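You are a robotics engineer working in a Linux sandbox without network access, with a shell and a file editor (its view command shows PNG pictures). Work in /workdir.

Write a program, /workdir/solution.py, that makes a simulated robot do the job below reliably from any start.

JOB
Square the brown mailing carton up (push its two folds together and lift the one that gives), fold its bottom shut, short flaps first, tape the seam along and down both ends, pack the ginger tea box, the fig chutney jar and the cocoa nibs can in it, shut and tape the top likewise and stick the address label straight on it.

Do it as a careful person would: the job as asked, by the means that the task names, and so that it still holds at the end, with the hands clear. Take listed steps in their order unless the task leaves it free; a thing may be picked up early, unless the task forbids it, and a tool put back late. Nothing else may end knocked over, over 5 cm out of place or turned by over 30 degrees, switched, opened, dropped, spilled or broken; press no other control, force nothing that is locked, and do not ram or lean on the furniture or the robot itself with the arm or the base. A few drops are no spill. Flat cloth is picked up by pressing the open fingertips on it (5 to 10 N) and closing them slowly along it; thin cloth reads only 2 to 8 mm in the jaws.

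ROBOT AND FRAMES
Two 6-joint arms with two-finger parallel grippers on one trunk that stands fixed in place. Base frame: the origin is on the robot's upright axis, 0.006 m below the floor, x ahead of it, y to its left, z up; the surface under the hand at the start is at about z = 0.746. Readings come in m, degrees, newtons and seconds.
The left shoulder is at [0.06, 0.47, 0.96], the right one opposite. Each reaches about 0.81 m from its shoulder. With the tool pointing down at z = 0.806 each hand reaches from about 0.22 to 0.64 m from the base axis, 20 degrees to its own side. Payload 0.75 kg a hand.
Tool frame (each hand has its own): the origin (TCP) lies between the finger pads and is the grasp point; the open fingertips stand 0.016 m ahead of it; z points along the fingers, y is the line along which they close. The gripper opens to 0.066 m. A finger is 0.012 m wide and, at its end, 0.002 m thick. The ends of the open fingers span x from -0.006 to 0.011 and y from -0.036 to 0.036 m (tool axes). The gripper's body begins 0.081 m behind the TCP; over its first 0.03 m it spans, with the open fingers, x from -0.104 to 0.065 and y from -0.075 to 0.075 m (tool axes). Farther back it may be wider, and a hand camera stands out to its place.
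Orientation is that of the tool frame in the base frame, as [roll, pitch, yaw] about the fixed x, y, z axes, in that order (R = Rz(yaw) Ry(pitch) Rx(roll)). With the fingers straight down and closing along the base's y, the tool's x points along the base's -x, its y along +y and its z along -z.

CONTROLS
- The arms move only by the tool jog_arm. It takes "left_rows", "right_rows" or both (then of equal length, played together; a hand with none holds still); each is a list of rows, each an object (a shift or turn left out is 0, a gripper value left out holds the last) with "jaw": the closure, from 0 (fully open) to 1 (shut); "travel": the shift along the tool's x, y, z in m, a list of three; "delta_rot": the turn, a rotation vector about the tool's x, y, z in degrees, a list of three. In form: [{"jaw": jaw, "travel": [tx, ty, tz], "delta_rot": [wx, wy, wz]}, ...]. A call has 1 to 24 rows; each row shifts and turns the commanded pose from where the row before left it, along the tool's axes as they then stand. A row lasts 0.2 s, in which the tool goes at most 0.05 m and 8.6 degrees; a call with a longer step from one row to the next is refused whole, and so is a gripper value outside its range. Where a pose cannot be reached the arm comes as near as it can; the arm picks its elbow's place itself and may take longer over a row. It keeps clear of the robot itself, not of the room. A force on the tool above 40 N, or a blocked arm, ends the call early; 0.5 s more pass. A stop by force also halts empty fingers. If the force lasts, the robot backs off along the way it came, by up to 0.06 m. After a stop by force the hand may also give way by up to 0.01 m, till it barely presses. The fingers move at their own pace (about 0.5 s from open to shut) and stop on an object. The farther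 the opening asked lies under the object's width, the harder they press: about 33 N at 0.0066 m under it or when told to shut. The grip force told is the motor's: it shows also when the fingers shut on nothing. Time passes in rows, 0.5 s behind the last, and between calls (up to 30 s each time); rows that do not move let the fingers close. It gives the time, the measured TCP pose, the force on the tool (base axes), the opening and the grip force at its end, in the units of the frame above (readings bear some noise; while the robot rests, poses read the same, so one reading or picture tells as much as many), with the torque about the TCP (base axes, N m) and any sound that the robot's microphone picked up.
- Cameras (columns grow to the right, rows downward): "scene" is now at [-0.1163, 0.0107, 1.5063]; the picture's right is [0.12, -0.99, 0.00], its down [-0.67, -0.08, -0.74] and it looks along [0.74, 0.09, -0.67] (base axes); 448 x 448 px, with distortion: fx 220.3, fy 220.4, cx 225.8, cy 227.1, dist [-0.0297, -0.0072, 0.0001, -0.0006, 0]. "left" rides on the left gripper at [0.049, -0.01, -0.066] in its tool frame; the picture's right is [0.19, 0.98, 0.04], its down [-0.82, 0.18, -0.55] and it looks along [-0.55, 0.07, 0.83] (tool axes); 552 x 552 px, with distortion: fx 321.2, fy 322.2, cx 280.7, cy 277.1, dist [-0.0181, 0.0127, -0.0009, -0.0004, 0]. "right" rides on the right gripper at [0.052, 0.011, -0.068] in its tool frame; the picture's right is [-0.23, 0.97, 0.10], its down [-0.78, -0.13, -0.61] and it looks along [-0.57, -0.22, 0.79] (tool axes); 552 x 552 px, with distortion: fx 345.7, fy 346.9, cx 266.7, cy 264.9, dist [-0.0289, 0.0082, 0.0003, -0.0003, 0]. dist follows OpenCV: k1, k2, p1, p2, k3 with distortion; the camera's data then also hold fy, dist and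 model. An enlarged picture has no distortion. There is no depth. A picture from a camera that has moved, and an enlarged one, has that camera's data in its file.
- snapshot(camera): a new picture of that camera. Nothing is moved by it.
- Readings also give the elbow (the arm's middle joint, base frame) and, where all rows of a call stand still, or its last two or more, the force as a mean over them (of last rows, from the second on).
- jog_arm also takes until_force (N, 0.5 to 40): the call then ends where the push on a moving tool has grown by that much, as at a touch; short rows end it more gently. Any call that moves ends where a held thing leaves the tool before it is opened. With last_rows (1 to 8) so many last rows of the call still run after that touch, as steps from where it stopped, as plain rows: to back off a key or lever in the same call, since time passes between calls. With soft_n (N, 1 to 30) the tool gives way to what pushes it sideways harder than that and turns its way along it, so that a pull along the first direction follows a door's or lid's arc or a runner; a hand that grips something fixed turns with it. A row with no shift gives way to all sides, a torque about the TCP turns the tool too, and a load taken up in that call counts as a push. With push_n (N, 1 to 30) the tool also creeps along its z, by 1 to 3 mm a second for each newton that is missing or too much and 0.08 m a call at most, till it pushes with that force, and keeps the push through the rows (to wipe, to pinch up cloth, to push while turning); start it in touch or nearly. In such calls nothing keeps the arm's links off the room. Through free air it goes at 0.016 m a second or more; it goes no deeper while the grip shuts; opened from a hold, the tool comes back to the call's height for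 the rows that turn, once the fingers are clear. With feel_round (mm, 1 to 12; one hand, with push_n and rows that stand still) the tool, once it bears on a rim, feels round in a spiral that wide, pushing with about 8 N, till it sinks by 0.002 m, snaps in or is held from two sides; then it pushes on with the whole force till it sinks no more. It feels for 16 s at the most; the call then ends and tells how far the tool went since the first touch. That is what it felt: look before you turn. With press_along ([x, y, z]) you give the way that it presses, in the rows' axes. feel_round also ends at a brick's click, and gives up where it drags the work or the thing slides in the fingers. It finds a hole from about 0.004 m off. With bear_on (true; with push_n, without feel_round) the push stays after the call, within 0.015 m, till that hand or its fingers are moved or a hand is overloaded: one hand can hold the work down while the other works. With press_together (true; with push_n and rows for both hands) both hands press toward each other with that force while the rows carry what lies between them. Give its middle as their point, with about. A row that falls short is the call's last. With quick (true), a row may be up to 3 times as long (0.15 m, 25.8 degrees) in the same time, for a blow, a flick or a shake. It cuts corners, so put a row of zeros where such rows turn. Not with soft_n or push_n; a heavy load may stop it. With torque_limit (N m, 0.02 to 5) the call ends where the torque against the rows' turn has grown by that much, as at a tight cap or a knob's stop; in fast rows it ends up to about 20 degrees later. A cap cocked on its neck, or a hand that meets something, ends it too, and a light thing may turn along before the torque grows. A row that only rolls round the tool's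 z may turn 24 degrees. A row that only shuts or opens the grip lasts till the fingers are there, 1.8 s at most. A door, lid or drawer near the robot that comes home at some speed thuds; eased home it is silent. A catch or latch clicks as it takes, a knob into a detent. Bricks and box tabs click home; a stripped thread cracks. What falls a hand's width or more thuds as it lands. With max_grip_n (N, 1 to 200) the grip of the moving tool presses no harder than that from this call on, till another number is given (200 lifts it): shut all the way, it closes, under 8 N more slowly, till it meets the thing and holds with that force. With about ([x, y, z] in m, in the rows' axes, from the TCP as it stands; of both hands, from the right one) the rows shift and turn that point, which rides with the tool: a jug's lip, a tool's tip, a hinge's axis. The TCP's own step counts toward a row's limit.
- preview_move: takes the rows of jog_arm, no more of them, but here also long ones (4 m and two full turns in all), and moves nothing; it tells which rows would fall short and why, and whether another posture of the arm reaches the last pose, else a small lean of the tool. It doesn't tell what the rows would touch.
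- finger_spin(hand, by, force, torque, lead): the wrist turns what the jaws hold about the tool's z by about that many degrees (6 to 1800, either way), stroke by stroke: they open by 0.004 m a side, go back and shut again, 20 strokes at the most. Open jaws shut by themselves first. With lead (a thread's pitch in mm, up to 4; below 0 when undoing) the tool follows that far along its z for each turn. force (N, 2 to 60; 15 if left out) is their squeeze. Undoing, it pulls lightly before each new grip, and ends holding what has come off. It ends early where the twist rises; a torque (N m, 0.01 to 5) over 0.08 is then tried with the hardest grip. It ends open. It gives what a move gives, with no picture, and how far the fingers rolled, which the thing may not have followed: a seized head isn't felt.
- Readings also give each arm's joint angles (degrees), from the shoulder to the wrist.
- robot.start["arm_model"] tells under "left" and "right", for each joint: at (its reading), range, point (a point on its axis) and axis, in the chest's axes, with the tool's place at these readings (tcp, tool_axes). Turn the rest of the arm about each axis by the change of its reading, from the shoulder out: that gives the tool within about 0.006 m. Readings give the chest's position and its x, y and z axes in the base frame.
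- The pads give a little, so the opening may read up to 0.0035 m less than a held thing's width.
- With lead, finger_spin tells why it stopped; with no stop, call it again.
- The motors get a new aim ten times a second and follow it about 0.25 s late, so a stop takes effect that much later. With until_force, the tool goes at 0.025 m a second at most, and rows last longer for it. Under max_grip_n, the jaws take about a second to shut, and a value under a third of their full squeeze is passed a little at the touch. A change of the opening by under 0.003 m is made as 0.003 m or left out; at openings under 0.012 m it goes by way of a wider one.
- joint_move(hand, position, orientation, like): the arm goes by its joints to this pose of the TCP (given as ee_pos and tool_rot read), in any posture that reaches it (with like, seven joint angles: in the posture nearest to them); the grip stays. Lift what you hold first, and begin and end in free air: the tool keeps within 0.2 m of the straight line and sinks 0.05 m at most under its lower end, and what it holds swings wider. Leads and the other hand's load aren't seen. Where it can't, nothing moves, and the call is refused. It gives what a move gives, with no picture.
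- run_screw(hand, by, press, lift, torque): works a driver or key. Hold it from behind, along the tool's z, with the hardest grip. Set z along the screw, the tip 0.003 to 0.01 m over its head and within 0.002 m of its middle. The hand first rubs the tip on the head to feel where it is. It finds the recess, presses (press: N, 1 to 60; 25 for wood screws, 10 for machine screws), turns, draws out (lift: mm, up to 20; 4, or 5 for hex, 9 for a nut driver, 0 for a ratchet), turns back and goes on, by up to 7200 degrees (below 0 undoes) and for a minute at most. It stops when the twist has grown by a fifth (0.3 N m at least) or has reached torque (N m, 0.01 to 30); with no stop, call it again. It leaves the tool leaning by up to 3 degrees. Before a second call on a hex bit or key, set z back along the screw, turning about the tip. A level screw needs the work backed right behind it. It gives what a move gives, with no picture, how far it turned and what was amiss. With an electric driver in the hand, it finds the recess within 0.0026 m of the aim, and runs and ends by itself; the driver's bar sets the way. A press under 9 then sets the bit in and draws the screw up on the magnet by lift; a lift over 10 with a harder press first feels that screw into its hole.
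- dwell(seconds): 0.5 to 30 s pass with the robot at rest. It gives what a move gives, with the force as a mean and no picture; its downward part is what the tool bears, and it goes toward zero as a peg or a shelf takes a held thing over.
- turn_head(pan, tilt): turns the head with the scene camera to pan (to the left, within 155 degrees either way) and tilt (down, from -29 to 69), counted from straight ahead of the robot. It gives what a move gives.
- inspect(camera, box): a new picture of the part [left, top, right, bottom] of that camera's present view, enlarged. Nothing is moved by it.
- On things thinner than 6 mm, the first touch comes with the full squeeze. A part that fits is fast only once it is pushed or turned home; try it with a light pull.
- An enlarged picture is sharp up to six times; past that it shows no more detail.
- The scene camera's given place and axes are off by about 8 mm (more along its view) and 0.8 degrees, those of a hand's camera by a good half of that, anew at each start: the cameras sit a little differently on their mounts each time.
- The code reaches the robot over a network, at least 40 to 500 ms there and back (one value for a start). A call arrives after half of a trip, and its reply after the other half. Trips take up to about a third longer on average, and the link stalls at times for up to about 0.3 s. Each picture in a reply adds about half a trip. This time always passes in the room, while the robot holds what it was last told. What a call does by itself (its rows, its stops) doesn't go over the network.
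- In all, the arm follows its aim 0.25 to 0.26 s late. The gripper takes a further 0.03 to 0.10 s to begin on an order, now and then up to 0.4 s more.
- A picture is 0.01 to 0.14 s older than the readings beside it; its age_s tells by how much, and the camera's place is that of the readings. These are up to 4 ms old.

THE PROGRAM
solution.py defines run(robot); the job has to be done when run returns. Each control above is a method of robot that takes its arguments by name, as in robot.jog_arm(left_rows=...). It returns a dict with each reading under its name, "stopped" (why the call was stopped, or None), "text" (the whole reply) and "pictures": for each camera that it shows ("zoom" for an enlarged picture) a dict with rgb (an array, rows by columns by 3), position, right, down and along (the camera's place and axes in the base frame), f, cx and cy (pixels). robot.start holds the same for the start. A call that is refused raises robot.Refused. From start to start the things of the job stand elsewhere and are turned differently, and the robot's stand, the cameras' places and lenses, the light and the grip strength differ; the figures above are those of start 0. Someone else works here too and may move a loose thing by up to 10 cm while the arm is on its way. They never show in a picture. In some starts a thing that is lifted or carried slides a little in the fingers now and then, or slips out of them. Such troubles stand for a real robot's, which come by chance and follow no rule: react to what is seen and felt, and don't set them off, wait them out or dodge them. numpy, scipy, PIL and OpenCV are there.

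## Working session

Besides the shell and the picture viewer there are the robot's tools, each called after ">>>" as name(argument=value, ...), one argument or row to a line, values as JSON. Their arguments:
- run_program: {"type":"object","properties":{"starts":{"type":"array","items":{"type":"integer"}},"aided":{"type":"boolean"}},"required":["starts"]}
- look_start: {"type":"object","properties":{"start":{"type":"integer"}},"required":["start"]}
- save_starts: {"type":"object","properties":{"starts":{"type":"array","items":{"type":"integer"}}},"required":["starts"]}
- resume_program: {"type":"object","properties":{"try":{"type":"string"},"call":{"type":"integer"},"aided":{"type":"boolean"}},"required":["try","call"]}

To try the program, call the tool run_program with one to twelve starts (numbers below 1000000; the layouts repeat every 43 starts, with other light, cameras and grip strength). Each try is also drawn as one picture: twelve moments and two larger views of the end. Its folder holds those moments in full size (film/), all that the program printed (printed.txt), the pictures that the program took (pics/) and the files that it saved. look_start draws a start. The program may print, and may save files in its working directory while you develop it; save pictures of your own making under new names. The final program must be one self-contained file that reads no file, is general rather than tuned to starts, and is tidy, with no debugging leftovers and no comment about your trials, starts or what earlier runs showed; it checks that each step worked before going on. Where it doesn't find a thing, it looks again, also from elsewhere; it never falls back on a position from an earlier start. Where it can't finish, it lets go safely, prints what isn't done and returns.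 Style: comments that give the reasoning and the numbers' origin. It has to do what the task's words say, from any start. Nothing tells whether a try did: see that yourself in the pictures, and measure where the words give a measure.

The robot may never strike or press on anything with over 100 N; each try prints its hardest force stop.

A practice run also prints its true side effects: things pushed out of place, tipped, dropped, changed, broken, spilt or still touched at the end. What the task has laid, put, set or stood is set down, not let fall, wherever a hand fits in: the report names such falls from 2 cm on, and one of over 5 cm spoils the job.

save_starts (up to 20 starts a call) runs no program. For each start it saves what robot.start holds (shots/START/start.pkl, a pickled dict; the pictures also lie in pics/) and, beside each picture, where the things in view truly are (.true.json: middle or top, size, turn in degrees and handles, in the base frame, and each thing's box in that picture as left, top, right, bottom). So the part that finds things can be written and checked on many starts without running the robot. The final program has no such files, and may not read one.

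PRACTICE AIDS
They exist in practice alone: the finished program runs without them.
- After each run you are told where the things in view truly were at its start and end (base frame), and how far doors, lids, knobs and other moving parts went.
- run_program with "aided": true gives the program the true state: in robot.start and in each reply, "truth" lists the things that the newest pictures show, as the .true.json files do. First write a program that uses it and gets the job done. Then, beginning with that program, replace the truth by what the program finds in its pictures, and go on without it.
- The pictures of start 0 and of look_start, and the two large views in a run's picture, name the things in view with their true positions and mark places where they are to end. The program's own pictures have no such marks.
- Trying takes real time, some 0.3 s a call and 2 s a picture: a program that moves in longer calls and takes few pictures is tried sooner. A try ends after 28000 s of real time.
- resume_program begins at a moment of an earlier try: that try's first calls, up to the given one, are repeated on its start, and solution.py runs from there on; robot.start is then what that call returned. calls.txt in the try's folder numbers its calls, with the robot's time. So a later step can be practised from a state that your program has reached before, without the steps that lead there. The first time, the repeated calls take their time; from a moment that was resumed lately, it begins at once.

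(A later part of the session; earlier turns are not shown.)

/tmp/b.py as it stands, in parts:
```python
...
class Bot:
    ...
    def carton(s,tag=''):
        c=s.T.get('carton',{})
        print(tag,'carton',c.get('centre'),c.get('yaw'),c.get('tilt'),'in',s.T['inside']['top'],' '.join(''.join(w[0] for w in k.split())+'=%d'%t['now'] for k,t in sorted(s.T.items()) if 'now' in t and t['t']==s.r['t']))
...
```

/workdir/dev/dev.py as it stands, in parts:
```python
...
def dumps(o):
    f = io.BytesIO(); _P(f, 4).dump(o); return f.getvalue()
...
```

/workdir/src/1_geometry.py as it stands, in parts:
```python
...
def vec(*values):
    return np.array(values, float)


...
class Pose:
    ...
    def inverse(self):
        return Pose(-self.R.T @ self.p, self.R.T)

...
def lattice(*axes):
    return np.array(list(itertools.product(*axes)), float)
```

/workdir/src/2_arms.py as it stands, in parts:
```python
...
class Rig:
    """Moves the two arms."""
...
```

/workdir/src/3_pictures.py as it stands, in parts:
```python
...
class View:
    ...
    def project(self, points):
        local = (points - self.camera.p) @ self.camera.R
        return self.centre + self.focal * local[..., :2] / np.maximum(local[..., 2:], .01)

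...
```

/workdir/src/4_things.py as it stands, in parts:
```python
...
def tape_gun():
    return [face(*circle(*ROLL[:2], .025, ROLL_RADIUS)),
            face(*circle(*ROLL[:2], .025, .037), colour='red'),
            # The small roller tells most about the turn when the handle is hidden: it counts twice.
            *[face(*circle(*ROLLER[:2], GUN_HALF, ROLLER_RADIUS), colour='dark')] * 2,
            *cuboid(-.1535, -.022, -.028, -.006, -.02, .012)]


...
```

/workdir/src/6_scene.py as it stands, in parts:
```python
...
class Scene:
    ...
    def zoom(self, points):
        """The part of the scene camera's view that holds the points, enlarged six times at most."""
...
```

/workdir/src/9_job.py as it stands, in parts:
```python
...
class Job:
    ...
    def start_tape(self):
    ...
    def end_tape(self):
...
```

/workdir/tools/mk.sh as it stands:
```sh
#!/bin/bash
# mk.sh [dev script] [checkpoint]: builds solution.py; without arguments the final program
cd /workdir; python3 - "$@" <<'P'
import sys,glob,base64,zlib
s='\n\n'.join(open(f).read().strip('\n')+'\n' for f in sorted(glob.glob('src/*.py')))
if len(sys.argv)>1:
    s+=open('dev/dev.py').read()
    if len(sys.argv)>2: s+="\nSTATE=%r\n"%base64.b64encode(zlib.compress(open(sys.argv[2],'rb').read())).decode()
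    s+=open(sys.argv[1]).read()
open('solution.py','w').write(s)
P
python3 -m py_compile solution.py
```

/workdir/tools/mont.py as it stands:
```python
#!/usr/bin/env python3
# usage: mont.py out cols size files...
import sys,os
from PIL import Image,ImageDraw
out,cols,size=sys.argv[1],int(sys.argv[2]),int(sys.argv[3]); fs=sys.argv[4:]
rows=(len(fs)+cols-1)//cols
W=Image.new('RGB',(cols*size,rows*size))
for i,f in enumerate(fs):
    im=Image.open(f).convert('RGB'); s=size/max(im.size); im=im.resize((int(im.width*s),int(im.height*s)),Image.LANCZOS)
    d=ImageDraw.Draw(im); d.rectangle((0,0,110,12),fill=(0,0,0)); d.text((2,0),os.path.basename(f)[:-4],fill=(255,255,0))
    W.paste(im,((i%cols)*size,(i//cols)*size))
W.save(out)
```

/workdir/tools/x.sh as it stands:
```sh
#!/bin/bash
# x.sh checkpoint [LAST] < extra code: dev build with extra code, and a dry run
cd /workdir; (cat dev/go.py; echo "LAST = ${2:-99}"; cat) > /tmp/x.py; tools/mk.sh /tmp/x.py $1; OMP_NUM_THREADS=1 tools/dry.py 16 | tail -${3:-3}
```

```bash
cd /workdir && ls runs/064_start16 runs/064_start16/film && cut -c1-230 runs/064_start16/printed.txt; cat tools/last.sh tools/dry.py tools/ed.py
```

```text
runs/064_start16:
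calls.txt
ck04_114.pkl
ck05_128.pkl
ck06_133.pkl
ck07_144.pkl
ck08_151.pkl
ck09_160.pkl
ck10_169.pkl
ck11_177.pkl
ck12_201.pkl
ck13_228.pkl
ck14_253.pkl
ck15_267.pkl
ck16_272.pkl
film
film.png
fit114_0.jpg
fit128_0.jpg
fit130_0.jpg
fit159_0.jpg
fit160_0.jpg
fit169_0.jpg
fit177_0.jpg
fit181_0.jpg
fit189_0.jpg
fit193_0.jpg
fit201_0.jpg
fit204_0.jpg
fit213_0.jpg
fit218_0.jpg
fit228_0.jpg
fit232_0.jpg
fit240_0.jpg
fit245_0.jpg
fit253_0.jpg
fit267_0.jpg
fit269_0.jpg
fits.pkl
log.pkl
pics
printed.txt
solution.py

runs/064_start16/film:
00_306s.png
01_348s.png
02_370s.png
03_416s.png
04_464s.png
05_489s.png
06_545s.png
07_575s.png
08_644s.png
09_716s.png
10_757s.png
11_839s.png
== 3 stand_up n=105 t=307
  105 enter left 0.020 #1 [-39.  28. 113.  53. -53. -10.]
  107 enter right 0.020 #0 [  -2.   29.  109.   76.   87. -138.]
  114 look carton q0.85 (0.360 -0.214 -74) moved [-5.  1.] rim=0.172 skew=85.6 left=-0.762 right=-2.59 near=3.91 far=-3.11
        true tilt 90 yaw -74.0 mid [ 0.36  -0.214  0.863] front [0.285, -0.228, 0.863] bbf=0 btf=0 bw=96 fbf=0 lbf=0 ltf=-0 lw=84 rbf=-0 rtf=0 rw=84
== 4 fold n=114 t=330
  114 enter left 0.020 #0 [-58.  20.  89. -27.  26. -54.]
  115 enter right 0.020 #0 [25.  9. 85.  0. 86.  9.]
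  128 look carton q0.81 (0.355 -0.211 -76) moved [-5.  3.] rim=0.172 skew=92.1 near=47.9 far=43.7
        true tilt 90 yaw -75.0 mid [ 0.353 -0.211  0.863] front [0.279, -0.23, 0.863] bbf=46 bw=90 fbf=50 ftf=2 lbf=87 ltf=-0 lw=90 rbf=87 rtf=0 rw=90
== 5 take_gun n=128 t=376
  128 enter right 0.020 #0 [ -9.  -1. 141. -45.  18.  67.]
  130 look tape gun(hand) q0.81 (0.431 -0.572 -35) moved [0. 1.]  err [-0.  2.] -0 
== 6 start_tape n=133 t=391
  133 enter left 0.020 #1 [ -57.   36.   62.  129.  -39. -117.]
  135 enter right 0.020 #0 [  32.  -31.  123.  -38.   40. -152.]
   TXT 140 heard: rip, rip
   TXT 141 heard: rip, rip
  142 enter left 0.020 #0 [ -43.   48.   57.  105.  -64. -132.]
== 7 end_tape n=144 t=435
   TXT 145 heard: rip, rip, rip, rip
   TXT 146 heard: rip, rip
   TXT 147 heard: rip
   TXT 148 heard: snap
== 8 lay_gun n=151 t=464
  151 enter right 0.020 #0 [ -9.   5. 142. 115. -14. -93.]
  159 look tape gun(hand) q0.86 (0.433 -0.578 -37) moved [ 2. -5.]  err [0. 2.] 1 
  160 look carton q0.70 (0.354 -0.213 -76) moved [-1. -2.] rim=0.172 skew=91.4 near=80.2 far=67.1
        true tilt 90 yaw -76.0 mid [ 0.354 -0.214  0.863] front [0.279, -0.232, 0.863] bbf=90 btf=1 bw=90 fbf=90 lbf=90 ltf=-0 lw=90 rbf=90 rw=90
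== 9 lay_down n=160 t=492
  160 enter left 0.020 #1 [ -50.   32.  105.   47.  -53. -100.]
  161 enter right 0.020 #0 [ -12.   28.  105.   64.  100. -138.]
  169 look carton q0.75 (0.336 -0.222 -76) moved [-4. -1.] skew=90 near=-0.0505
        true tilt 0 yaw -76.0 mid [ 0.332 -0.223  0.816] front [0.331, -0.223, 0.739] bbf=90 btf=1 bw=90 fbf=90 lbf=90 ltf=-0 lw=90 rbf=90 rtf=0 rw=90
== 10 set_upright n=169 t=519
  169 enter left 0.008 #1 [-54.  38. 106.  39. -57. -92.]
  170 enter right 0.010 #0 [ -14.   32.  112.   61.   96. -148.]
  177 look carton q0.87 (0.357 -0.215 -76) moved [-8. -0.] rim=0.101 skew=91.7 left=-1.55 right=-1.45 near=0.595 far=-2.58
        true tilt 90 yaw -76.0 mid [ 0.358 -0.215  0.789] front [0.432, -0.196, 0.789] btf=1 bw=90 fbf=90 ftf=1 lbf=90 ltf=-0 lw=90 rbf=90 rtf=0 rw=90
== 11 pack n=177 t=538
  179 enter left 0.019 #1 [-29.  26.  88.  -0.  66.  91.]
  181 look ginger tea box(hand) q0.96 (0.459 0.242 61) moved [-2. -3.] length=0.0842 width=0.0418 height=0.0573 err [4. 1.] 1 [0.085, 0.042, 0.057]
  189 look ginger tea box(hand) q0.96 (0.278 0.001 65) moved [-2.  1.] length=0.087 width=0.0432 height=0.052 err [ 3. -2.] -0 [0.085, 0.042, 0.057]
  190 enter right 0.015 #0 [65. 25. 93. -0. 36.  1.]
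  193 look ginger tea box(hand) q0.78 (0.282 0.010 66) moved [4. 8.] length=0.0754 width=0.0435 height=0.052 err [7. 7.] 1 [0.085, 0.042, 0.057]
  196 enter right 0.020 #0 [ 45.  -3. 111. -18.  52.  44.]
  201 look carton q0.86 (0.357 -0.215 -76) moved [-0.  0.] rim=0.101 skew=91.7 left=-1.14 right=-1.81 near=1.4 far=-2.04
        true tilt 90 yaw -76.0 mid [ 0.358 -0.215  0.789] front [0.432, -0.196, 0.789] bbf=90 btf=1 bw=90 fbf=90 ftf=1 ltf=-0 lw=90 rbf=90 rtf=0 rw=90
== 12 pack n=201 t=608
  202 enter left 0.020 #0 [-42.  12. 107.   0.  60.  47.]
  204 look cocoa nibs can(hand) q0.90 (0.343 0.207 -90) moved [-0. -0.] width=0.0604 height=0.0656 err [ 4. -0.] 0 [0.058, 0.058, 0.067]
  213 look cocoa nibs can(hand) q0.89 (0.237 -0.019 -172) moved [-3.  1.] width=0.0604 height=0.0654 err [ 3. -1.] 0 [0.058, 0.058, 0.067]
  215 enter right 0.020 #0 [  63.   37.   69.   15.   85. -128.]
  218 look cocoa nibs can(hand) q0.88 (0.236 -0.019 -172) moved [-1. -0.] width=0.0619 height=0.0633 err [ 2. -1.] 0 [0.058, 0.058, 0.067]
  221 enter right 0.020 #0 [ 40.  -2. 107.   4.  58. -10.]
  228 look carton q0.86 (0.357 -0.215 -76) moved [-0.  0.] rim=0.101 skew=91.8 left=-1.41 right=-2.37 near=1.27 far=-3.53
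        true tilt 90 yaw -76.0 mid [ 0.358 -0.215  0.789] front [0.432, -0.196, 0.789] bbf=90 btf=1 bw=90 fbf=90 ftf=1 lbf=90 ltf=-0 lw=90 rtf=0 rw=90
== 13 pack n=228 t=685
  229 enter left 0.020 #4 [-58.   4. 118.   0.  57. 107.]
  232 look fig chutney jar(hand) q0.88 (0.237 0.182 75) moved [ 1. -1.] width=0.0529 height=0.0646 err [ 3. -1.] -0 [0.052, 0.052, 0.066]
  240 look fig chutney jar(hand) q0.89 (0.239 -0.042 7) moved [-1. -2.] width=0.0527 height=0.0665 err [ 3. -1.] -0 [0.052, 0.052, 0.066]
  242 enter right 0.019 #7 [  63.   40.   65.   10.   95. -155.]
  245 look fig chutney jar(hand) q0.87 (0.240 -0.042 7) moved [ 0. -0.] width=0.0528 height=0.0659 err [ 4. -1.] -0 [0.052, 0.052, 0.066]
  248 enter right 0.020 #0 [  36.   17.   82.   13.   99. -144.]
  253 look carton q0.85 (0.357 -0.215 -76) moved [ 1. -0.] rim=0.101 skew=91.7 left=-1.55 right=-1.57 near=1.2 far=-3.01
        true tilt 90 yaw -76.0 mid [ 0.358 -0.215  0.789] front [0.432, -0.196, 0.789] bbf=90 btf=1 bw=90 fbf=90 ftf=1 lbf=90 ltf=-0 lw=90 rtf=0 rw=90
== 14 fold n=253 t=762
  253 enter left 0.020 #0 [-57.  27.  94. -48.  19. -30.]
  254 enter right 0.020 #0 [25. 10. 97.  0. 72. 11.]
  267 look carton q0.85 (0.359 -0.212 -76) moved [2. 3.] rim=0.101 skew=90.8 near=49.5 far=46.6
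        true tilt 90 yaw -75.0 mid [ 0.358 -0.211  0.789] front [0.433, -0.191, 0.789] bbf=90 btf=50 bw=90 ftf=46 lbf=90 ltf=87 lw=90 rbf=90 rtf=87 rw=90
== 15 take_gun n=267 t=809
  267 enter right 0.020 #0 [ -9.  -0. 140. -46.  20.  70.]
  269 look tape gun(hand) q0.86 (0.433 -0.579 -37) moved [-0. -1.]  err [-0.  1.] 1 
== 16 start_tape n=272 t=823
  272 enter left 0.020 #1 [ -57.   40.   68.  116.  -33. -102.]
  274 enter right 0.020 #0 [ 31. -28. 134. 127. -29.  45.]
   TXT 275 right hand out of reach, approached as far as the arm can: row 22 (row 22: the arm can't take that pose from this posture; short by 0.005 m and 2.0 degrees)
TROUBLE a move was out of reach [('start_tape', 1582), ('e', 1705), ('enter', 1396), ('travel', 946), ('travel', 452), ('_logged_play', 1660), ('play', 380)]
#!/bin/bash
# montage of the last run's last N pictures: last.sh cols size [pattern] [N]
exec 2>/dev/null; cd /workdir; R=$(ls -d runs/* | tail -1); tools/mont.py /tmp/m.png ${1:-4} ${2:-448} $(ls $R/pics/*.png | grep -v '/000_' | grep -E "${3:-zoom|left|right}" | tail -${4:-99}); echo $R; date
#!/usr/bin/env python3
# dry run of solution.py against a kinematic stub: dry.py [start ...]
import sys,pickle,json,numpy as np,os,glob,cv2,time
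from scipy.spatial.transform import Rotation as Ro
def load(path='/workdir/solution.py'):
    G={'__name__':'solution'}; exec(compile(open(path).read(),path,'exec'),G); G['DRY']=True; return G
def survey(st):
    f=sorted(glob.glob(f'/workdir/runs/*_start{st}/survey.pkl')); return pickle.load(open(f[-1],'rb')) if f else None
def axes(p): return np.column_stack([p['right'],p['down'],p['along']])
def Kof(p): return np.array([[p['f'],0,p['cx']],[0,p['f'],p['cy']],[0,0,1]])
class Stub:
    class Refused(Exception): pass
    def __init__(s,G,st):
        s.st=st; s.G=G; s.start=S=pickle.load(open(f'/workdir/shots/{st}/start.pkl','rb')); s.D=survey(st)
        s.truth=list(s.D['T0'].values()) if s.D else json.load(open(f'/workdir/shots/{st}/pics/000_scene.true.json'))['things']
        S['truth']=s.truth
        s.arm={h:G['Arm'](h) for h in('left','right')}; s.t=0; s.pics=0; s.calls=0
        s.q={h:np.delete(S[h+'_joint angles'],2)*a.mirror for h,a in s.arm.items()}; s.w={h:.066 for h in s.arm}
        s.cmd={h:a.pose_at(s.q[h]) for h,a in s.arm.items()}
    def reply(s,**k):
        s.calls+=1; s.t+=.3; r=dict(text='',stopped=None,t=round(s.t,1),**k)
        for h,a in s.arm.items():
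            q=s.q[h]-a.lag(s.q[h],np.zeros(3)); r[h+'_joint angles']=np.insert(q*a.mirror,2,0).tolist(); r[h+'_grip_width']=s.w[h]; r[h+'_ee_pos']=a.pose_at(q).p.tolist(); r[h+'_force']=[0,0,0]
        return r
    def set(s,h,pose,like):
        a=s.arm[h]; S=[a.solve([pose],b)[0][0] for b in(1,-1)]; s.cmd[h]=pose
        s.q[h]=min(S,key=lambda q:np.abs(q-like).max())
        if np.linalg.norm(a.pose_at(s.q[h]).p-pose.p)>.001: print('STUB out of reach',h,pose.p)
    def joint_move(s,hand,position,orientation,like):
        json.dumps([position,orientation,like]); s.t+=1
        s.set(hand,s.G['Pose'](position,Ro.from_euler('xyz',orientation,degrees=True).as_matrix()),np.delete(like,2)*s.arm[hand].mirror); return s.reply()
    def jog_arm(s,**kw):
        json.dumps(kw); n=set()
        for h in s.arm:
            for r in kw.get(h+'_rows',[]):
                n.add(len(kw[h+'_rows'])); t,w=np.array(r.get('travel',[0,0,0.])),np.array(r.get('delta_rot',[0,0,0.]))
                if np.linalg.norm(t)>.05 or np.linalg.norm(w)>8.6: raise s.Refused('row too long')
                s.set(h,s.cmd[h]@s.G['Pose'](t,s.G['twist'](w)),s.q[h])
                if 'jaw' in r: s.w[h]=.066*(1-r['jaw'])
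        assert len(n)==1 and 1<=max(n)<=24; s.t+=.2*max(n)+.5; return s.reply()
    def dwell(s,seconds): s.t+=seconds; return s.reply()
    def turn_head(s,pan,tilt): return s.reply()
    def snapshot(s,camera):
        s.pics+=1; return s.reply(pictures={camera:s.D['scene'] if s.D and camera=='scene' else s.start['pictures'][camera]},truth=s.truth)
    def inspect(s,camera,box):
        json.dumps(box); s.pics+=1
        if not s.D: return s.reply(pictures={'zoom':s.start['pictures']['scene']},truth=s.truth)
        if camera!='scene':
            h,q,p=min((e for e in s.D['hand'] if e[0]==camera),key=lambda e:np.abs(e[1]-s.q[camera]).max())
            r=s.reply(pictures={'zoom':p},truth=s.truth)
            if np.abs(q-s.q[camera]).max()<8: r[h+'_joint angles']=np.insert(q*s.arm[h].mirror,2,0).tolist()
            return r
        return s.reply(pictures={'zoom':synth(s.D,box)},truth=s.truth)
def synth(D,box):
    c=D['scene']; l,t,r,b=box; k=448/max(r-l,b-t)
    p=dict(position=c['position'],right=c['right'],down=c['down'],along=c['along'],f=c['f']*k,cx=(c['cx']+.5-l)*k-.5,cy=(c['cy']+.5-t)*k-.5)
    out=np.zeros((448,448,3),np.uint8)
    for q in [c]+D['over']+D['tiles']:
        H=Kof(p)@axes(p).T@axes(q)@np.linalg.inv(Kof(q)); k=q['f']/p['f']
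        im=cv2.GaussianBlur(q['rgb'],(0,0),.45*k) if k>1.5 else q['rgb']
        m=cv2.warpPerspective(np.pad(np.ones((444,444),np.uint8),2),H,(448,448),flags=cv2.INTER_NEAREST)>0
        if m.any(): out[m]=cv2.warpPerspective(im,H,(448,448),flags=cv2.INTER_CUBIC)[m]
    return dict(p,rgb=out)
if __name__=='__main__':
    os.makedirs('/tmp/dry',exist_ok=True); os.chdir('/tmp/dry')
    for st in sys.argv[1:] or ['16']:
        G=load(); R=Stub(G,st); t=time.time(); G['run'](R); print(f'== dry {st}: {R.calls} calls, {R.pics} pics, sim {R.t:.0f} s, cpu {time.time()-t:.0f} s',flush=True)
"""sub(old, new): replace once in whichever src/dev file holds it"""
import glob
def sub(old,new):
    hits=[f for f in glob.glob('/workdir/src/*.py')+['/workdir/dev/go.py','/workdir/dev/dev.py'] if old in open(f).read()]
    assert len(hits)==1 and open(hits[0]).read().count(old)==1,(hits,old)
    s=open(hits[0]).read(); open(hits[0],'w').write(s.replace(old,new))
def cut(start,end,new):
    """replace from `start` up to (not including) `end`"""
    hits=[f for f in glob.glob('/workdir/src/*.py')+['/workdir/dev/go.py'] if start in open(f).read()]
    assert len(hits)==1 and open(hits[0]).read().count(start)==1,(hits,start)
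    s=open(hits[0]).read(); a=s.index(start); b=s.index(end,a+len(start)) if end else len(s); open(hits[0],'w').write(s[:a]+new+s[b:])
```

View /workdir/runs/064_start16/film.png

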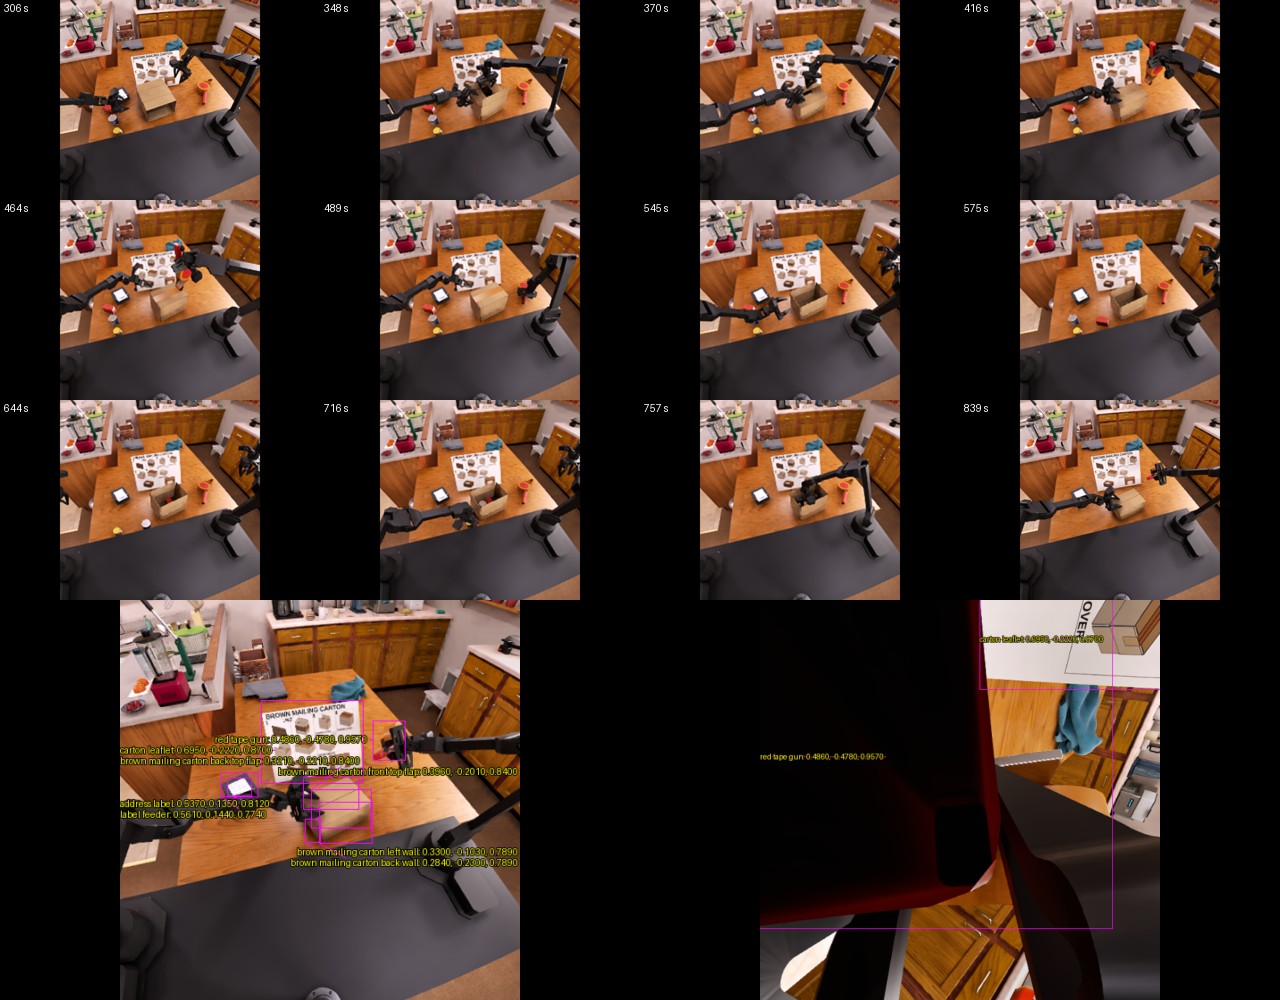

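```bash
cd /workdir/runs/064_start16 && ../../tools/mont.py /tmp/m.png 3 448 fit160_0.jpg fit169_0.jpg fit177_0.jpg fit253_0.jpg fit267_0.jpg fit193_0.jpg; ls pics | tail -30 | tr '\n' ' '; cat /workdir/src/3_pictures.py
```

```text
218_zoom.json 218_zoom.png 223_zoom.json 223_zoom.png 231_zoom.json 231_zoom.png 236_zoom.json 236_zoom.png 245_zoom.json 245_zoom.png 248_zoom.json 248_zoom.png 257_zoom.json 257_zoom.png 263_zoom.json 263_zoom.png 274_zoom.json 274_zoom.png 278_zoom.json 278_zoom.png 287_zoom.json 287_zoom.png 292_zoom.json 292_zoom.png 301_zoom.json 301_zoom.png 316_zoom.json 316_zoom.png 318_zoom.json 318_zoom.png # ---------------------------------------------------------------------------------- pictures

# Light and colour cast vary so much that the table can have the hue of the tea box or of the
# jar's lid. So things are found by their outlines, and a colour only has to be plausible:
# these are generous ranges of green / red, blue / green and brightness.
COLOURS = {'red': ((0, .55, 60), (.6, 1.5, 255)), 'yellow': ((.72, 0, 100), (1.15, .7, 255)),
           'pale': ((.78, .78, 100), (1.25, 1.3, 255)), 'dark': ((.65, .65, 0), (2, 2, 130))}
DIRECTIONS = 12


class View:
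    """An undistorted picture and its camera, whose axes are right, down and along the view."""

    def __init__(self, picture):
        axes = np.column_stack([picture[name] for name in ('right', 'down', 'along')])
        self.camera = Pose(picture['position'], Rotation.from_matrix(axes).as_matrix())
        self.rgb, self.focal = picture['rgb'], picture['f']
        self.centre = vec(picture['cx'], picture['cy'])
        self.hidden = np.pad(np.zeros(np.subtract(self.rgb.shape[:2], 2), np.uint8), 1, constant_values=1)

    def project(self, points):
        local = (points - self.camera.p) @ self.camera.R
        return self.centre + self.focal * local[..., :2] / np.maximum(local[..., 2:], .01)

    def scale(self, points):
        """Pixels per metre."""
        return self.focal / np.maximum((points - self.camera.p) @ self.camera.R[:, 2], .01)

    def index(self, pixels):
        rows, columns = self.hidden.shape
        return (np.clip(pixels[..., 1] + .5, 0, rows - 1).astype(int),
                np.clip(pixels[..., 0] + .5, 0, columns - 1).astype(int))

    def hide(self, blocks=(), middles=(), radii=()):
        """Marks what blocks and balls cover: there, a missing edge says nothing."""
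        for pose, half in blocks:
            corners = self.project(pose @ (lattice(*[(-1, 1)] * 3) * half))
            cv2.fillConvexPoly(self.hidden, cv2.convexHull(np.int32(corners)), 1)
        for middle, radius in zip(middles, radii):
            size = int(radius * self.scale(middle))
            if size < .6 * self.focal:      # a larger one is beside or behind a hand's own camera
                cv2.circle(self.hidden, np.int32(self.project(middle)), size, 1, -1)

    def tints(self):
        red, green, blue = cv2.split(cv2.blur(np.float32(self.rgb), (5, 5)) + 1)
        return np.dstack([green / red, blue / green, np.maximum(red, blue)])

    def likeness(self, colour, pixels):
        """From 0 to 1, how well the pixels pass for one of COLOURS."""
        at = self.index(pixels)
        beyond = (self.tints[at] - np.clip(self.tints[at], *COLOURS[colour])) / (.1, .12, 30)
        return np.where(self.hidden[at], .7, np.exp(-(beyond ** 2).sum(-1)))

    def edges(self):
        """For each direction and pixel, how far off the nearest faint and the nearest clear edge
        of that direction lie. Hue counts double, as shadows and glints have none."""
        lab = cv2.cvtColor(np.float32(self.rgb) / 255, cv2.COLOR_RGB2Lab) * np.float32([1, 2, 1.5])
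        lab = cv2.GaussianBlur(lab, (0, 0), 1)
        across, down = (cv2.Sobel(lab, -1, *order) for order in ((1, 0), (0, 1)))
        a, b = (cv2.GaussianBlur(part.sum(2), (0, 0), 1.5)
                for part in (2 * across * down, across ** 2 - down ** 2))
        direction = np.degrees(np.arctan2(a, b)) / 2 + 90
        found = [cv2.Canny(np.int16(10 * across), np.int16(10 * down), limit, 1.5 * limit, L2gradient=True)
                 for limit in (70, 200)]
        return np.array([np.dstack([cv2.distanceTransform(np.uint8((edge == 0) | (abs(wrapped(direction - angle, 180)) > 17)),
                                                          cv2.DIST_L2, 3) for edge in found])
                         for angle in np.arange(DIRECTIONS) * 180 / DIRECTIONS]).clip(0, 1000)


class Outline:
    """Fits a model to pictures.

    A model is a function of its sizes that gives lines (colour or None, corners). A closed line
    is a face, and counts only from the side from which it runs anticlockwise. The model stands
    in `frame`, moved by x, y and yaw; `ranges` gives each of these and each size to be found,
    as (least, most) or as one number for either way. Without a yaw, the thing is round and
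    its model is turned towards each camera.
    """

    def __init__(self, model, frame, **ranges):
        self.model, self.frame, self.names = model, frame, list(ranges)
        low, high = np.transpose([span if np.ndim(span) else (-span, span) for span in ranges.values()])
        self.middle, self.half = (low + high) / 2, (high - low) / 2
        self.dice = np.random.default_rng(0)
        lines, self.extent = self.corners(self.dice.uniform(-1, 1, (100, len(low))), ZERO)
        ends = np.cumsum([len(line) for _, line in lines])
        self.lines = [(colour, line[0] is line[-1], end - len(line), end - 1)
                      for (colour, line), end in zip(lines, ends)]
        # Some 150 samples, spread evenly along the lines.
        lengths = norm(np.diff(self.extent, axis=1), axis=2).mean(0)
        lengths[ends[:-1] - 1] = 0
        counts = np.ceil(130 * lengths / lengths.sum()).astype(int)
        self.sides = np.repeat(np.arange(len(counts)), counts)
        self.shares = np.concatenate([(np.arange(n) + .5) / n for n in counts if n])[:, None]

    def values(self, guesses):
        """Guesses run from -1 to 1 over each range."""
        return dict(zip(self.names, (self.middle + self.half * guesses).T))

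    def corners(self, guesses, eye):
        sizes = self.values(guesses)
        away = (self.frame.p - eye) @ self.frame.R
        x, y, yaw = (np.reshape(sizes.pop(name, unset), (-1, 1))
                     for name, unset in (('x', 0), ('y', 0), ('yaw', atan2(away[1], away[0]))))
        lines = self.model(**sizes)
        local = np.empty((3, len(guesses), sum(len(line) for _, line in lines)))
        for k, corner in enumerate(corner for _, line in lines for corner in line):
            local[0, :, k], local[1, :, k], local[2, :, k] = corner
        u, v, w = local
        return lines, self.frame @ np.dstack([x + u * cos(yaw) - v * sin(yaw),
                                              y + u * sin(yaw) + v * cos(yaw), w])

    def score(self, view, guesses, slack, unseen):
        """For each guess, the share of its outline that lies within about `slack` of an edge,
        less for wrong colours. Hidden parts count as poor, with the weight `unseen`."""
        pixels = view.project(self.corners(guesses, view.camera.p)[1])
        steps = np.diff(pixels, axis=1)
        weight, colours = np.ones(steps.shape[:2]), []
        for colour, closed, first, last in self.lines:
            points, runs = pixels[:, first:last], steps[:, first:last]
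            if closed:
                area = (points[..., 1] * runs[..., 0] - points[..., 0] * runs[..., 1]).sum(1)
                weight[area < 0, first:last] = 0
            if colour:
                inside = .75 * points + .25 * points.mean(1, keepdims=True)
                colours.append(view.likeness(colour, inside[:, ::1 + (last - first) // 8]).mean(1))
        direction = np.rint(atan2(steps[..., 1], steps[..., 0]) * DIRECTIONS / 180).astype(int) % DIRECTIONS
        at = view.index(pixels[:, self.sides] + steps[:, self.sides] * self.shares)
        off = view.edges[(direction[:, self.sides], *at)] / np.float32(max(1.5, slack * view.scale(self.frame.p)))
        near, hidden = 1 / (1 + off ** 2), view.hidden[at]
        weight = weight[:, self.sides] * np.where(hidden, unseen, 1) + 1e-9
        share = (np.where(hidden, .3, (near[..., 0] + near[..., 1]) / 2) * weight).sum(1) / weight.sum(1)
        return share - .4 * (1 - np.mean(colours or [1], 0))

    def fit(self, views):
        """Strews guesses over the ranges, then lets the best of them climb while the slack
        shrinks. Gives the pose, the sizes and the quality (0 to 1) of the winner."""
        def scores(guesses, slack, unseen=.5):
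            return np.mean([self.score(view, guesses, slack, unseen) for view in views], 0)

        n = len(self.names)
        seen = np.hstack([view.project(self.corners(np.eye(n + 1, n) / 100, view.camera.p)[1])
                          / view.scale(self.frame.p) for view in views])
        moves = 100 * (seen[:-1] - seen[-1]).reshape(n, -1)

        def strides(slack):
            """Changes of a guess that move the outline by about the slack."""
            return np.linalg.cholesky(np.linalg.inv(moves @ moves.T / seen.shape[1] / slack ** 2 + np.eye(n)))

        slack = max(.006, norm(self.extent[0].std(0)) / 8)
        count = int(np.clip(np.prod(1.5 / np.diag(strides(slack))), 1000, 40000))
        guesses = self.dice.uniform(-1, 1, (count, n))
        marks = np.concatenate([scores(guesses[k:k + 1000], slack) for k in range(0, count, 1000)])
        for slack, keep in zip(np.geomspace(slack, .0004, 30), np.geomspace(80, 4, 30).astype(int)):
            shape = (keep, 10 + 500 // keep, n)
            jumps = .6 * self.dice.standard_t(2, shape) * self.dice.integers(0, 2, shape)
            jumps[:, 0] = 0
            tries = np.clip(guesses[np.argsort(-marks)[:keep], None] + jumps @ strides(slack).T, -1, 1)
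            marks = scores(tries.reshape(-1, n), slack).reshape(shape[:2])
            guesses, marks = tries[np.arange(keep), marks.argmax(1)], marks.max(1)
        self.best = guesses[[marks.argmax()]]
        sizes = self.values(self.best[0])
        x, y, yaw = (sizes.pop(name, 0) for name in ('x', 'y', 'yaw'))
        return SimpleNamespace(pose=self.frame @ standing((x, y, 0), yaw), **sizes,
                               quality=scores(self.best, .0025, unseen=.15)[0])
```

View /tmp/m.png

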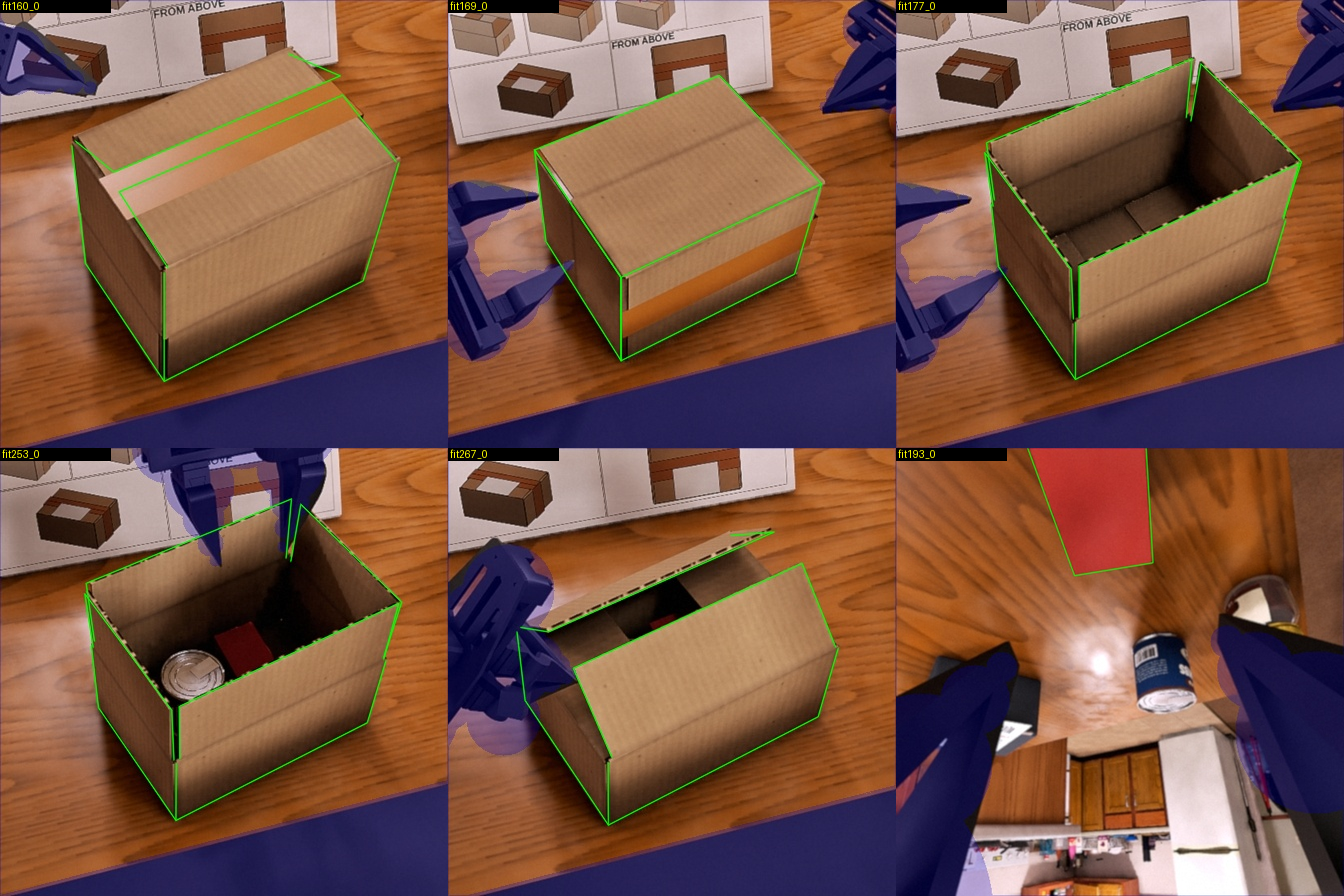

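```bash
cd /workdir/runs/064_start16 && ls pics/*.png | tr '\n' ' '; cat calls.txt | sed -n 138,170p | cut -c1-100; cat ../../tools/lg.py
```

```text
pics/137_zoom.png pics/147_zoom.png pics/163_zoom.png pics/165_zoom.png pics/199_zoom.png pics/200_zoom.png pics/210_zoom.png pics/218_zoom.png pics/223_zoom.png pics/231_zoom.png pics/236_zoom.png pics/245_zoom.png pics/248_zoom.png pics/257_zoom.png pics/263_zoom.png pics/274_zoom.png pics/278_zoom.png pics/287_zoom.png pics/292_zoom.png pics/301_zoom.png pics/316_zoom.png pics/318_zoom.png 138 416.0 s jog_arm
139 418.6 s jog_arm
140 424.1 s jog_arm
141 427.9 s jog_arm
142 429.6 s jog_arm
143 432.9 s jog_arm
144 434.8 s jog_arm
145 440.4 s jog_arm
146 446.0 s jog_arm
147 449.3 s jog_arm
148 454.9 s jog_arm
149 458.2 s jog_arm
150 461.8 s jog_arm
151 463.6 s jog_arm
152 469.8 s jog_arm
153 475.3 s jog_arm
154 480.9 s jog_arm
155 484.4 s jog_arm
156 487.6 s jog_arm
157 488.7 s jog_arm
158 492.0 s jog_arm
159 492.3 s inspect
160 493.4 s inspect
161 497.2 s jog_arm
162 503.0 s jog_arm
163 504.6 s jog_arm
164 506.3 s jog_arm
165 507.9 s jog_arm
166 513.1 s jog_arm
167 516.8 s jog_arm
168 518.6 s jog_arm
169 518.8 s inspect
170 523.6 s jog_arm
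#!/usr/bin/env python3
# lg.py run checkpoint first last: the hands' logged places in the carton's frame
import sys; sys.path.insert(0,'/workdir/tools'); from lab import *
import glob
R=sorted(glob.glob('/workdir/runs/%s*'%sys.argv[1]))[-1]; ck=sys.argv[2] if '/' in sys.argv[2] else glob.glob(R+'/ck%02d_*'%int(sys.argv[2]))[0]
job,n,T,k=loads(open(ck,'rb').read()); F=job.scene.carton.pose; Fi=F.inverse(); print(R,F.p,F.yaw)
for n,side,motors,read,slide,push,q,w,force in pickle.load(open(R+'/log.pkl','rb')):
    if int(sys.argv[3])<=n<=int(sys.argv[4]):
        a=getattr(job,side); P=lambda q:Fi@a.pose_at(q+a.offset)
        print(n,side[0],'aim',np.round(1000*(P(q)@a.point),1),'off',np.round(1000*(P(read)@a.point-P(q)@a.point),1),'motors',np.round(1000*(P(motors)@a.point-P(q)@a.point)),'rot',np.round(twist_of(P(read).R@P(q).R.T),1),'push',np.round(Fi.R@push,1),'felt',np.round(-Fi.R@force,1))
```

```bash
cd /workdir/runs/064_start16 && python3 -c "
import cv2,numpy as np
o=[]
for f,b in (('200',(50,110,250,330)),('210',(60,130,260,350)),('210',(230,130,430,350)),('218',(60,180,260,400))):
    im=cv2.imread('pics/%s_zoom.png'%f)[b[1]:b[3],b[0]:b[2]]; im=cv2.resize(im,None,fx=2,fy=2,interpolation=cv2.INTER_CUBIC); o.append(np.uint8(255*(im/255)**.6))
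cv2.imwrite('/tmp/m.png',np.hstack(o))"; ../../tools/lg.py 064 6 134 151
```

```text
/workdir/runs/064_start16 [ 0.3551 -0.2111  0.7373] -76.18889344264454
134 l aim [-57.1  -0.8 274.7] off [ 0.6 -1.2 -2. ] motors [1. 3. 9.] rot [-0.1 -0.1  0.3] push [0. 0. 0.] felt [14.4  7.2  1.8]
135 l aim [-57.1  -0.8 184.7] off [-3.4 -0.3 -1.7] motors [ -7.  -0. -29.] rot [-0.2  0.1 -0.1] push [  0.   0. -12.] felt [ -4.   -1.6 -16.6]
138 r aim [165.9  -0.  209.5] off [-1.6  2.5  3.1] motors [1. 3. 5.] rot [0.6 0.1 0.6] push [0. 0. 0.] felt [-0.8 -1.5 -0.3]
139 r aim [150.9   0.  124.5] off [-0.6  3.2  3.4] motors [1. 6. 5.] rot [0.3 0.  0.6] push [0. 0. 0.] felt [ 1.5  0.3 -3. ]
141 r aim [ 35.   -0.  191.5] off [8.5 2.9 4.3] motors [0. 4. 6.] rot [ 0.8 -1.5  0.7] push [ 0.  0. -4.] felt [-7.2  5.5  1.7]
142 l aim [-97.1  -0.8 224.7] off [-0.8 -0.9 -0.8] motors [-1.  1. 29.] rot [ 0.2  0.1 -0.1] push [0. 0. 0.] felt [-13.2  -3.8   3.6]
143 l aim [-101.3   65.1  223.1] off [-1.1 -2.4 -2.1] motors [ 1. -3.  4.] rot [-0.2  0.1  0.1] push [0. 0. 0.] felt [ 1.7  0.6 -1.9]
144 l aim [-86.3  65.1 183.1] off [-1.7  0.8 -0.1] motors [  0.   0. -16.] rot [-0.   0.   0.5] push [  0.   0. -10.] felt [ 19.3   7.5 -15.5]
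147 r aim [-125.9    0.   124.5] off [22.2 -1.  22.6] motors [ 8. -2.  5.] rot [-1.7 -6.5  1.5] push [ 3.  0. -3.] felt [  6.3  -3.1 -10.9]
149 r aim [-165.9    0.   229.5] off [ 2.  -1.7 -4. ] motors [ 2.  4. 29.] rot [-0.6 -0.8  0.3] push [0. 0. 0.] felt [ 1.   0.6 10.6]
150 r aim [ 84.1  -0.  229.5] off [-0.6 -1.1 -0.2] motors [ 3.  4. 13.] rot [-0.6 -0.2  0.8] push [0. 0. 0.] felt [ 9.4 -8.2 -2.1]
151 l aim [-86.3  65.1 233.1] off [-2.3 -1.7  1.5] motors [ 0. -3. 40.] rot [0.5 0.1 0.1] push [0. 0. 0.] felt [ 0.3 -0.3  6.2]
```

View /tmp/m.png

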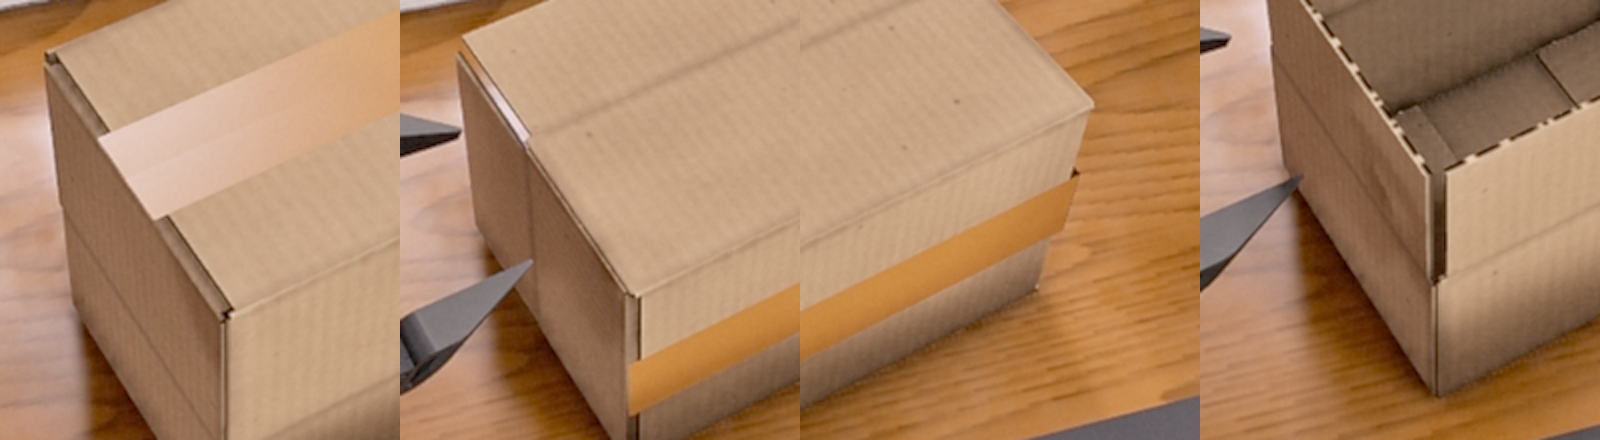

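```bash
cd /workdir && cat >> dev/dev.py <<'E'
SHOTS = []
def shot(job, name, centre, half=.16, models=()):
    """a scene zoom with models [(pose, lines)] drawn on it"""
    v = job.scene.zoom(centre + half * .7 * lattice(*[(-1, 1)] * 3)); im = v.rgb.copy()
    for pose, lines in models:
        for _, l in lines: cv2.polylines(im, [np.int32(np.clip(v.project(pose @ np.array(l, float)), -2000, 2000) * 16)], False, (0, 255, 0), 1, cv2.LINE_AA, 4)
    cv2.imwrite('s%03d_%s.jpg' % (job.rig.robot.n, name), im[..., ::-1])
    SHOTS.append((job.rig.robot.n, name, v, job.left.pose, job.right.pose, dict(job.rig.robot.T))); open('shots.pkl', 'wb').write(dumps(SHOTS)); return v
E
tools/x.sh runs/064_start16/ck06_133.pkl 5 <<'E'
def extra(job, robot):
    go = Rig.go; F = job.scene.carton.pose
    def g(s, arm, *poses, **how):
        if arm is job.left: return go(s, arm, *poses, **how)
        for p in poses:
            go(s, arm, p, **how); G = arm.pose @ job.grasp.inverse()
            shot(job, 'gun', G @ vec(.07, -.02, 0), .11, [(G, tape_gun())]); t = robot.T['red tape gun']
            print(robot.n, 'aim', np.round(1000 * (F.inverse() @ (arm.aim @ arm.point))), 'is', np.round(1000 * (F.inverse() @ (arm.pose @ arm.point))), 'true centre in gun', np.round(1000 * (G.inverse() @ vec(*t['centre']))), t['tilt'], 'w', arm.width, 'F', np.round(-F.R.T @ robot.last['right_force']))
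    Rig.go = g
    job.start_tape(); job.end_tape()
E
```

```text
171 aim [-166.    0.  230.] is [-163.    2.  246.] true centre in gun [521. 382.  20.] 0 w 0.0218 F [0. 0. 0.]
173 aim [ 84.   0. 230.] is [ 88.   1. 235.] true centre in gun [433. 143.  20.] 0 w 0.0218 F [0. 0. 0.]
== dry 16: 41 calls, 16 pics, sim 83 s, cpu 2 s
```

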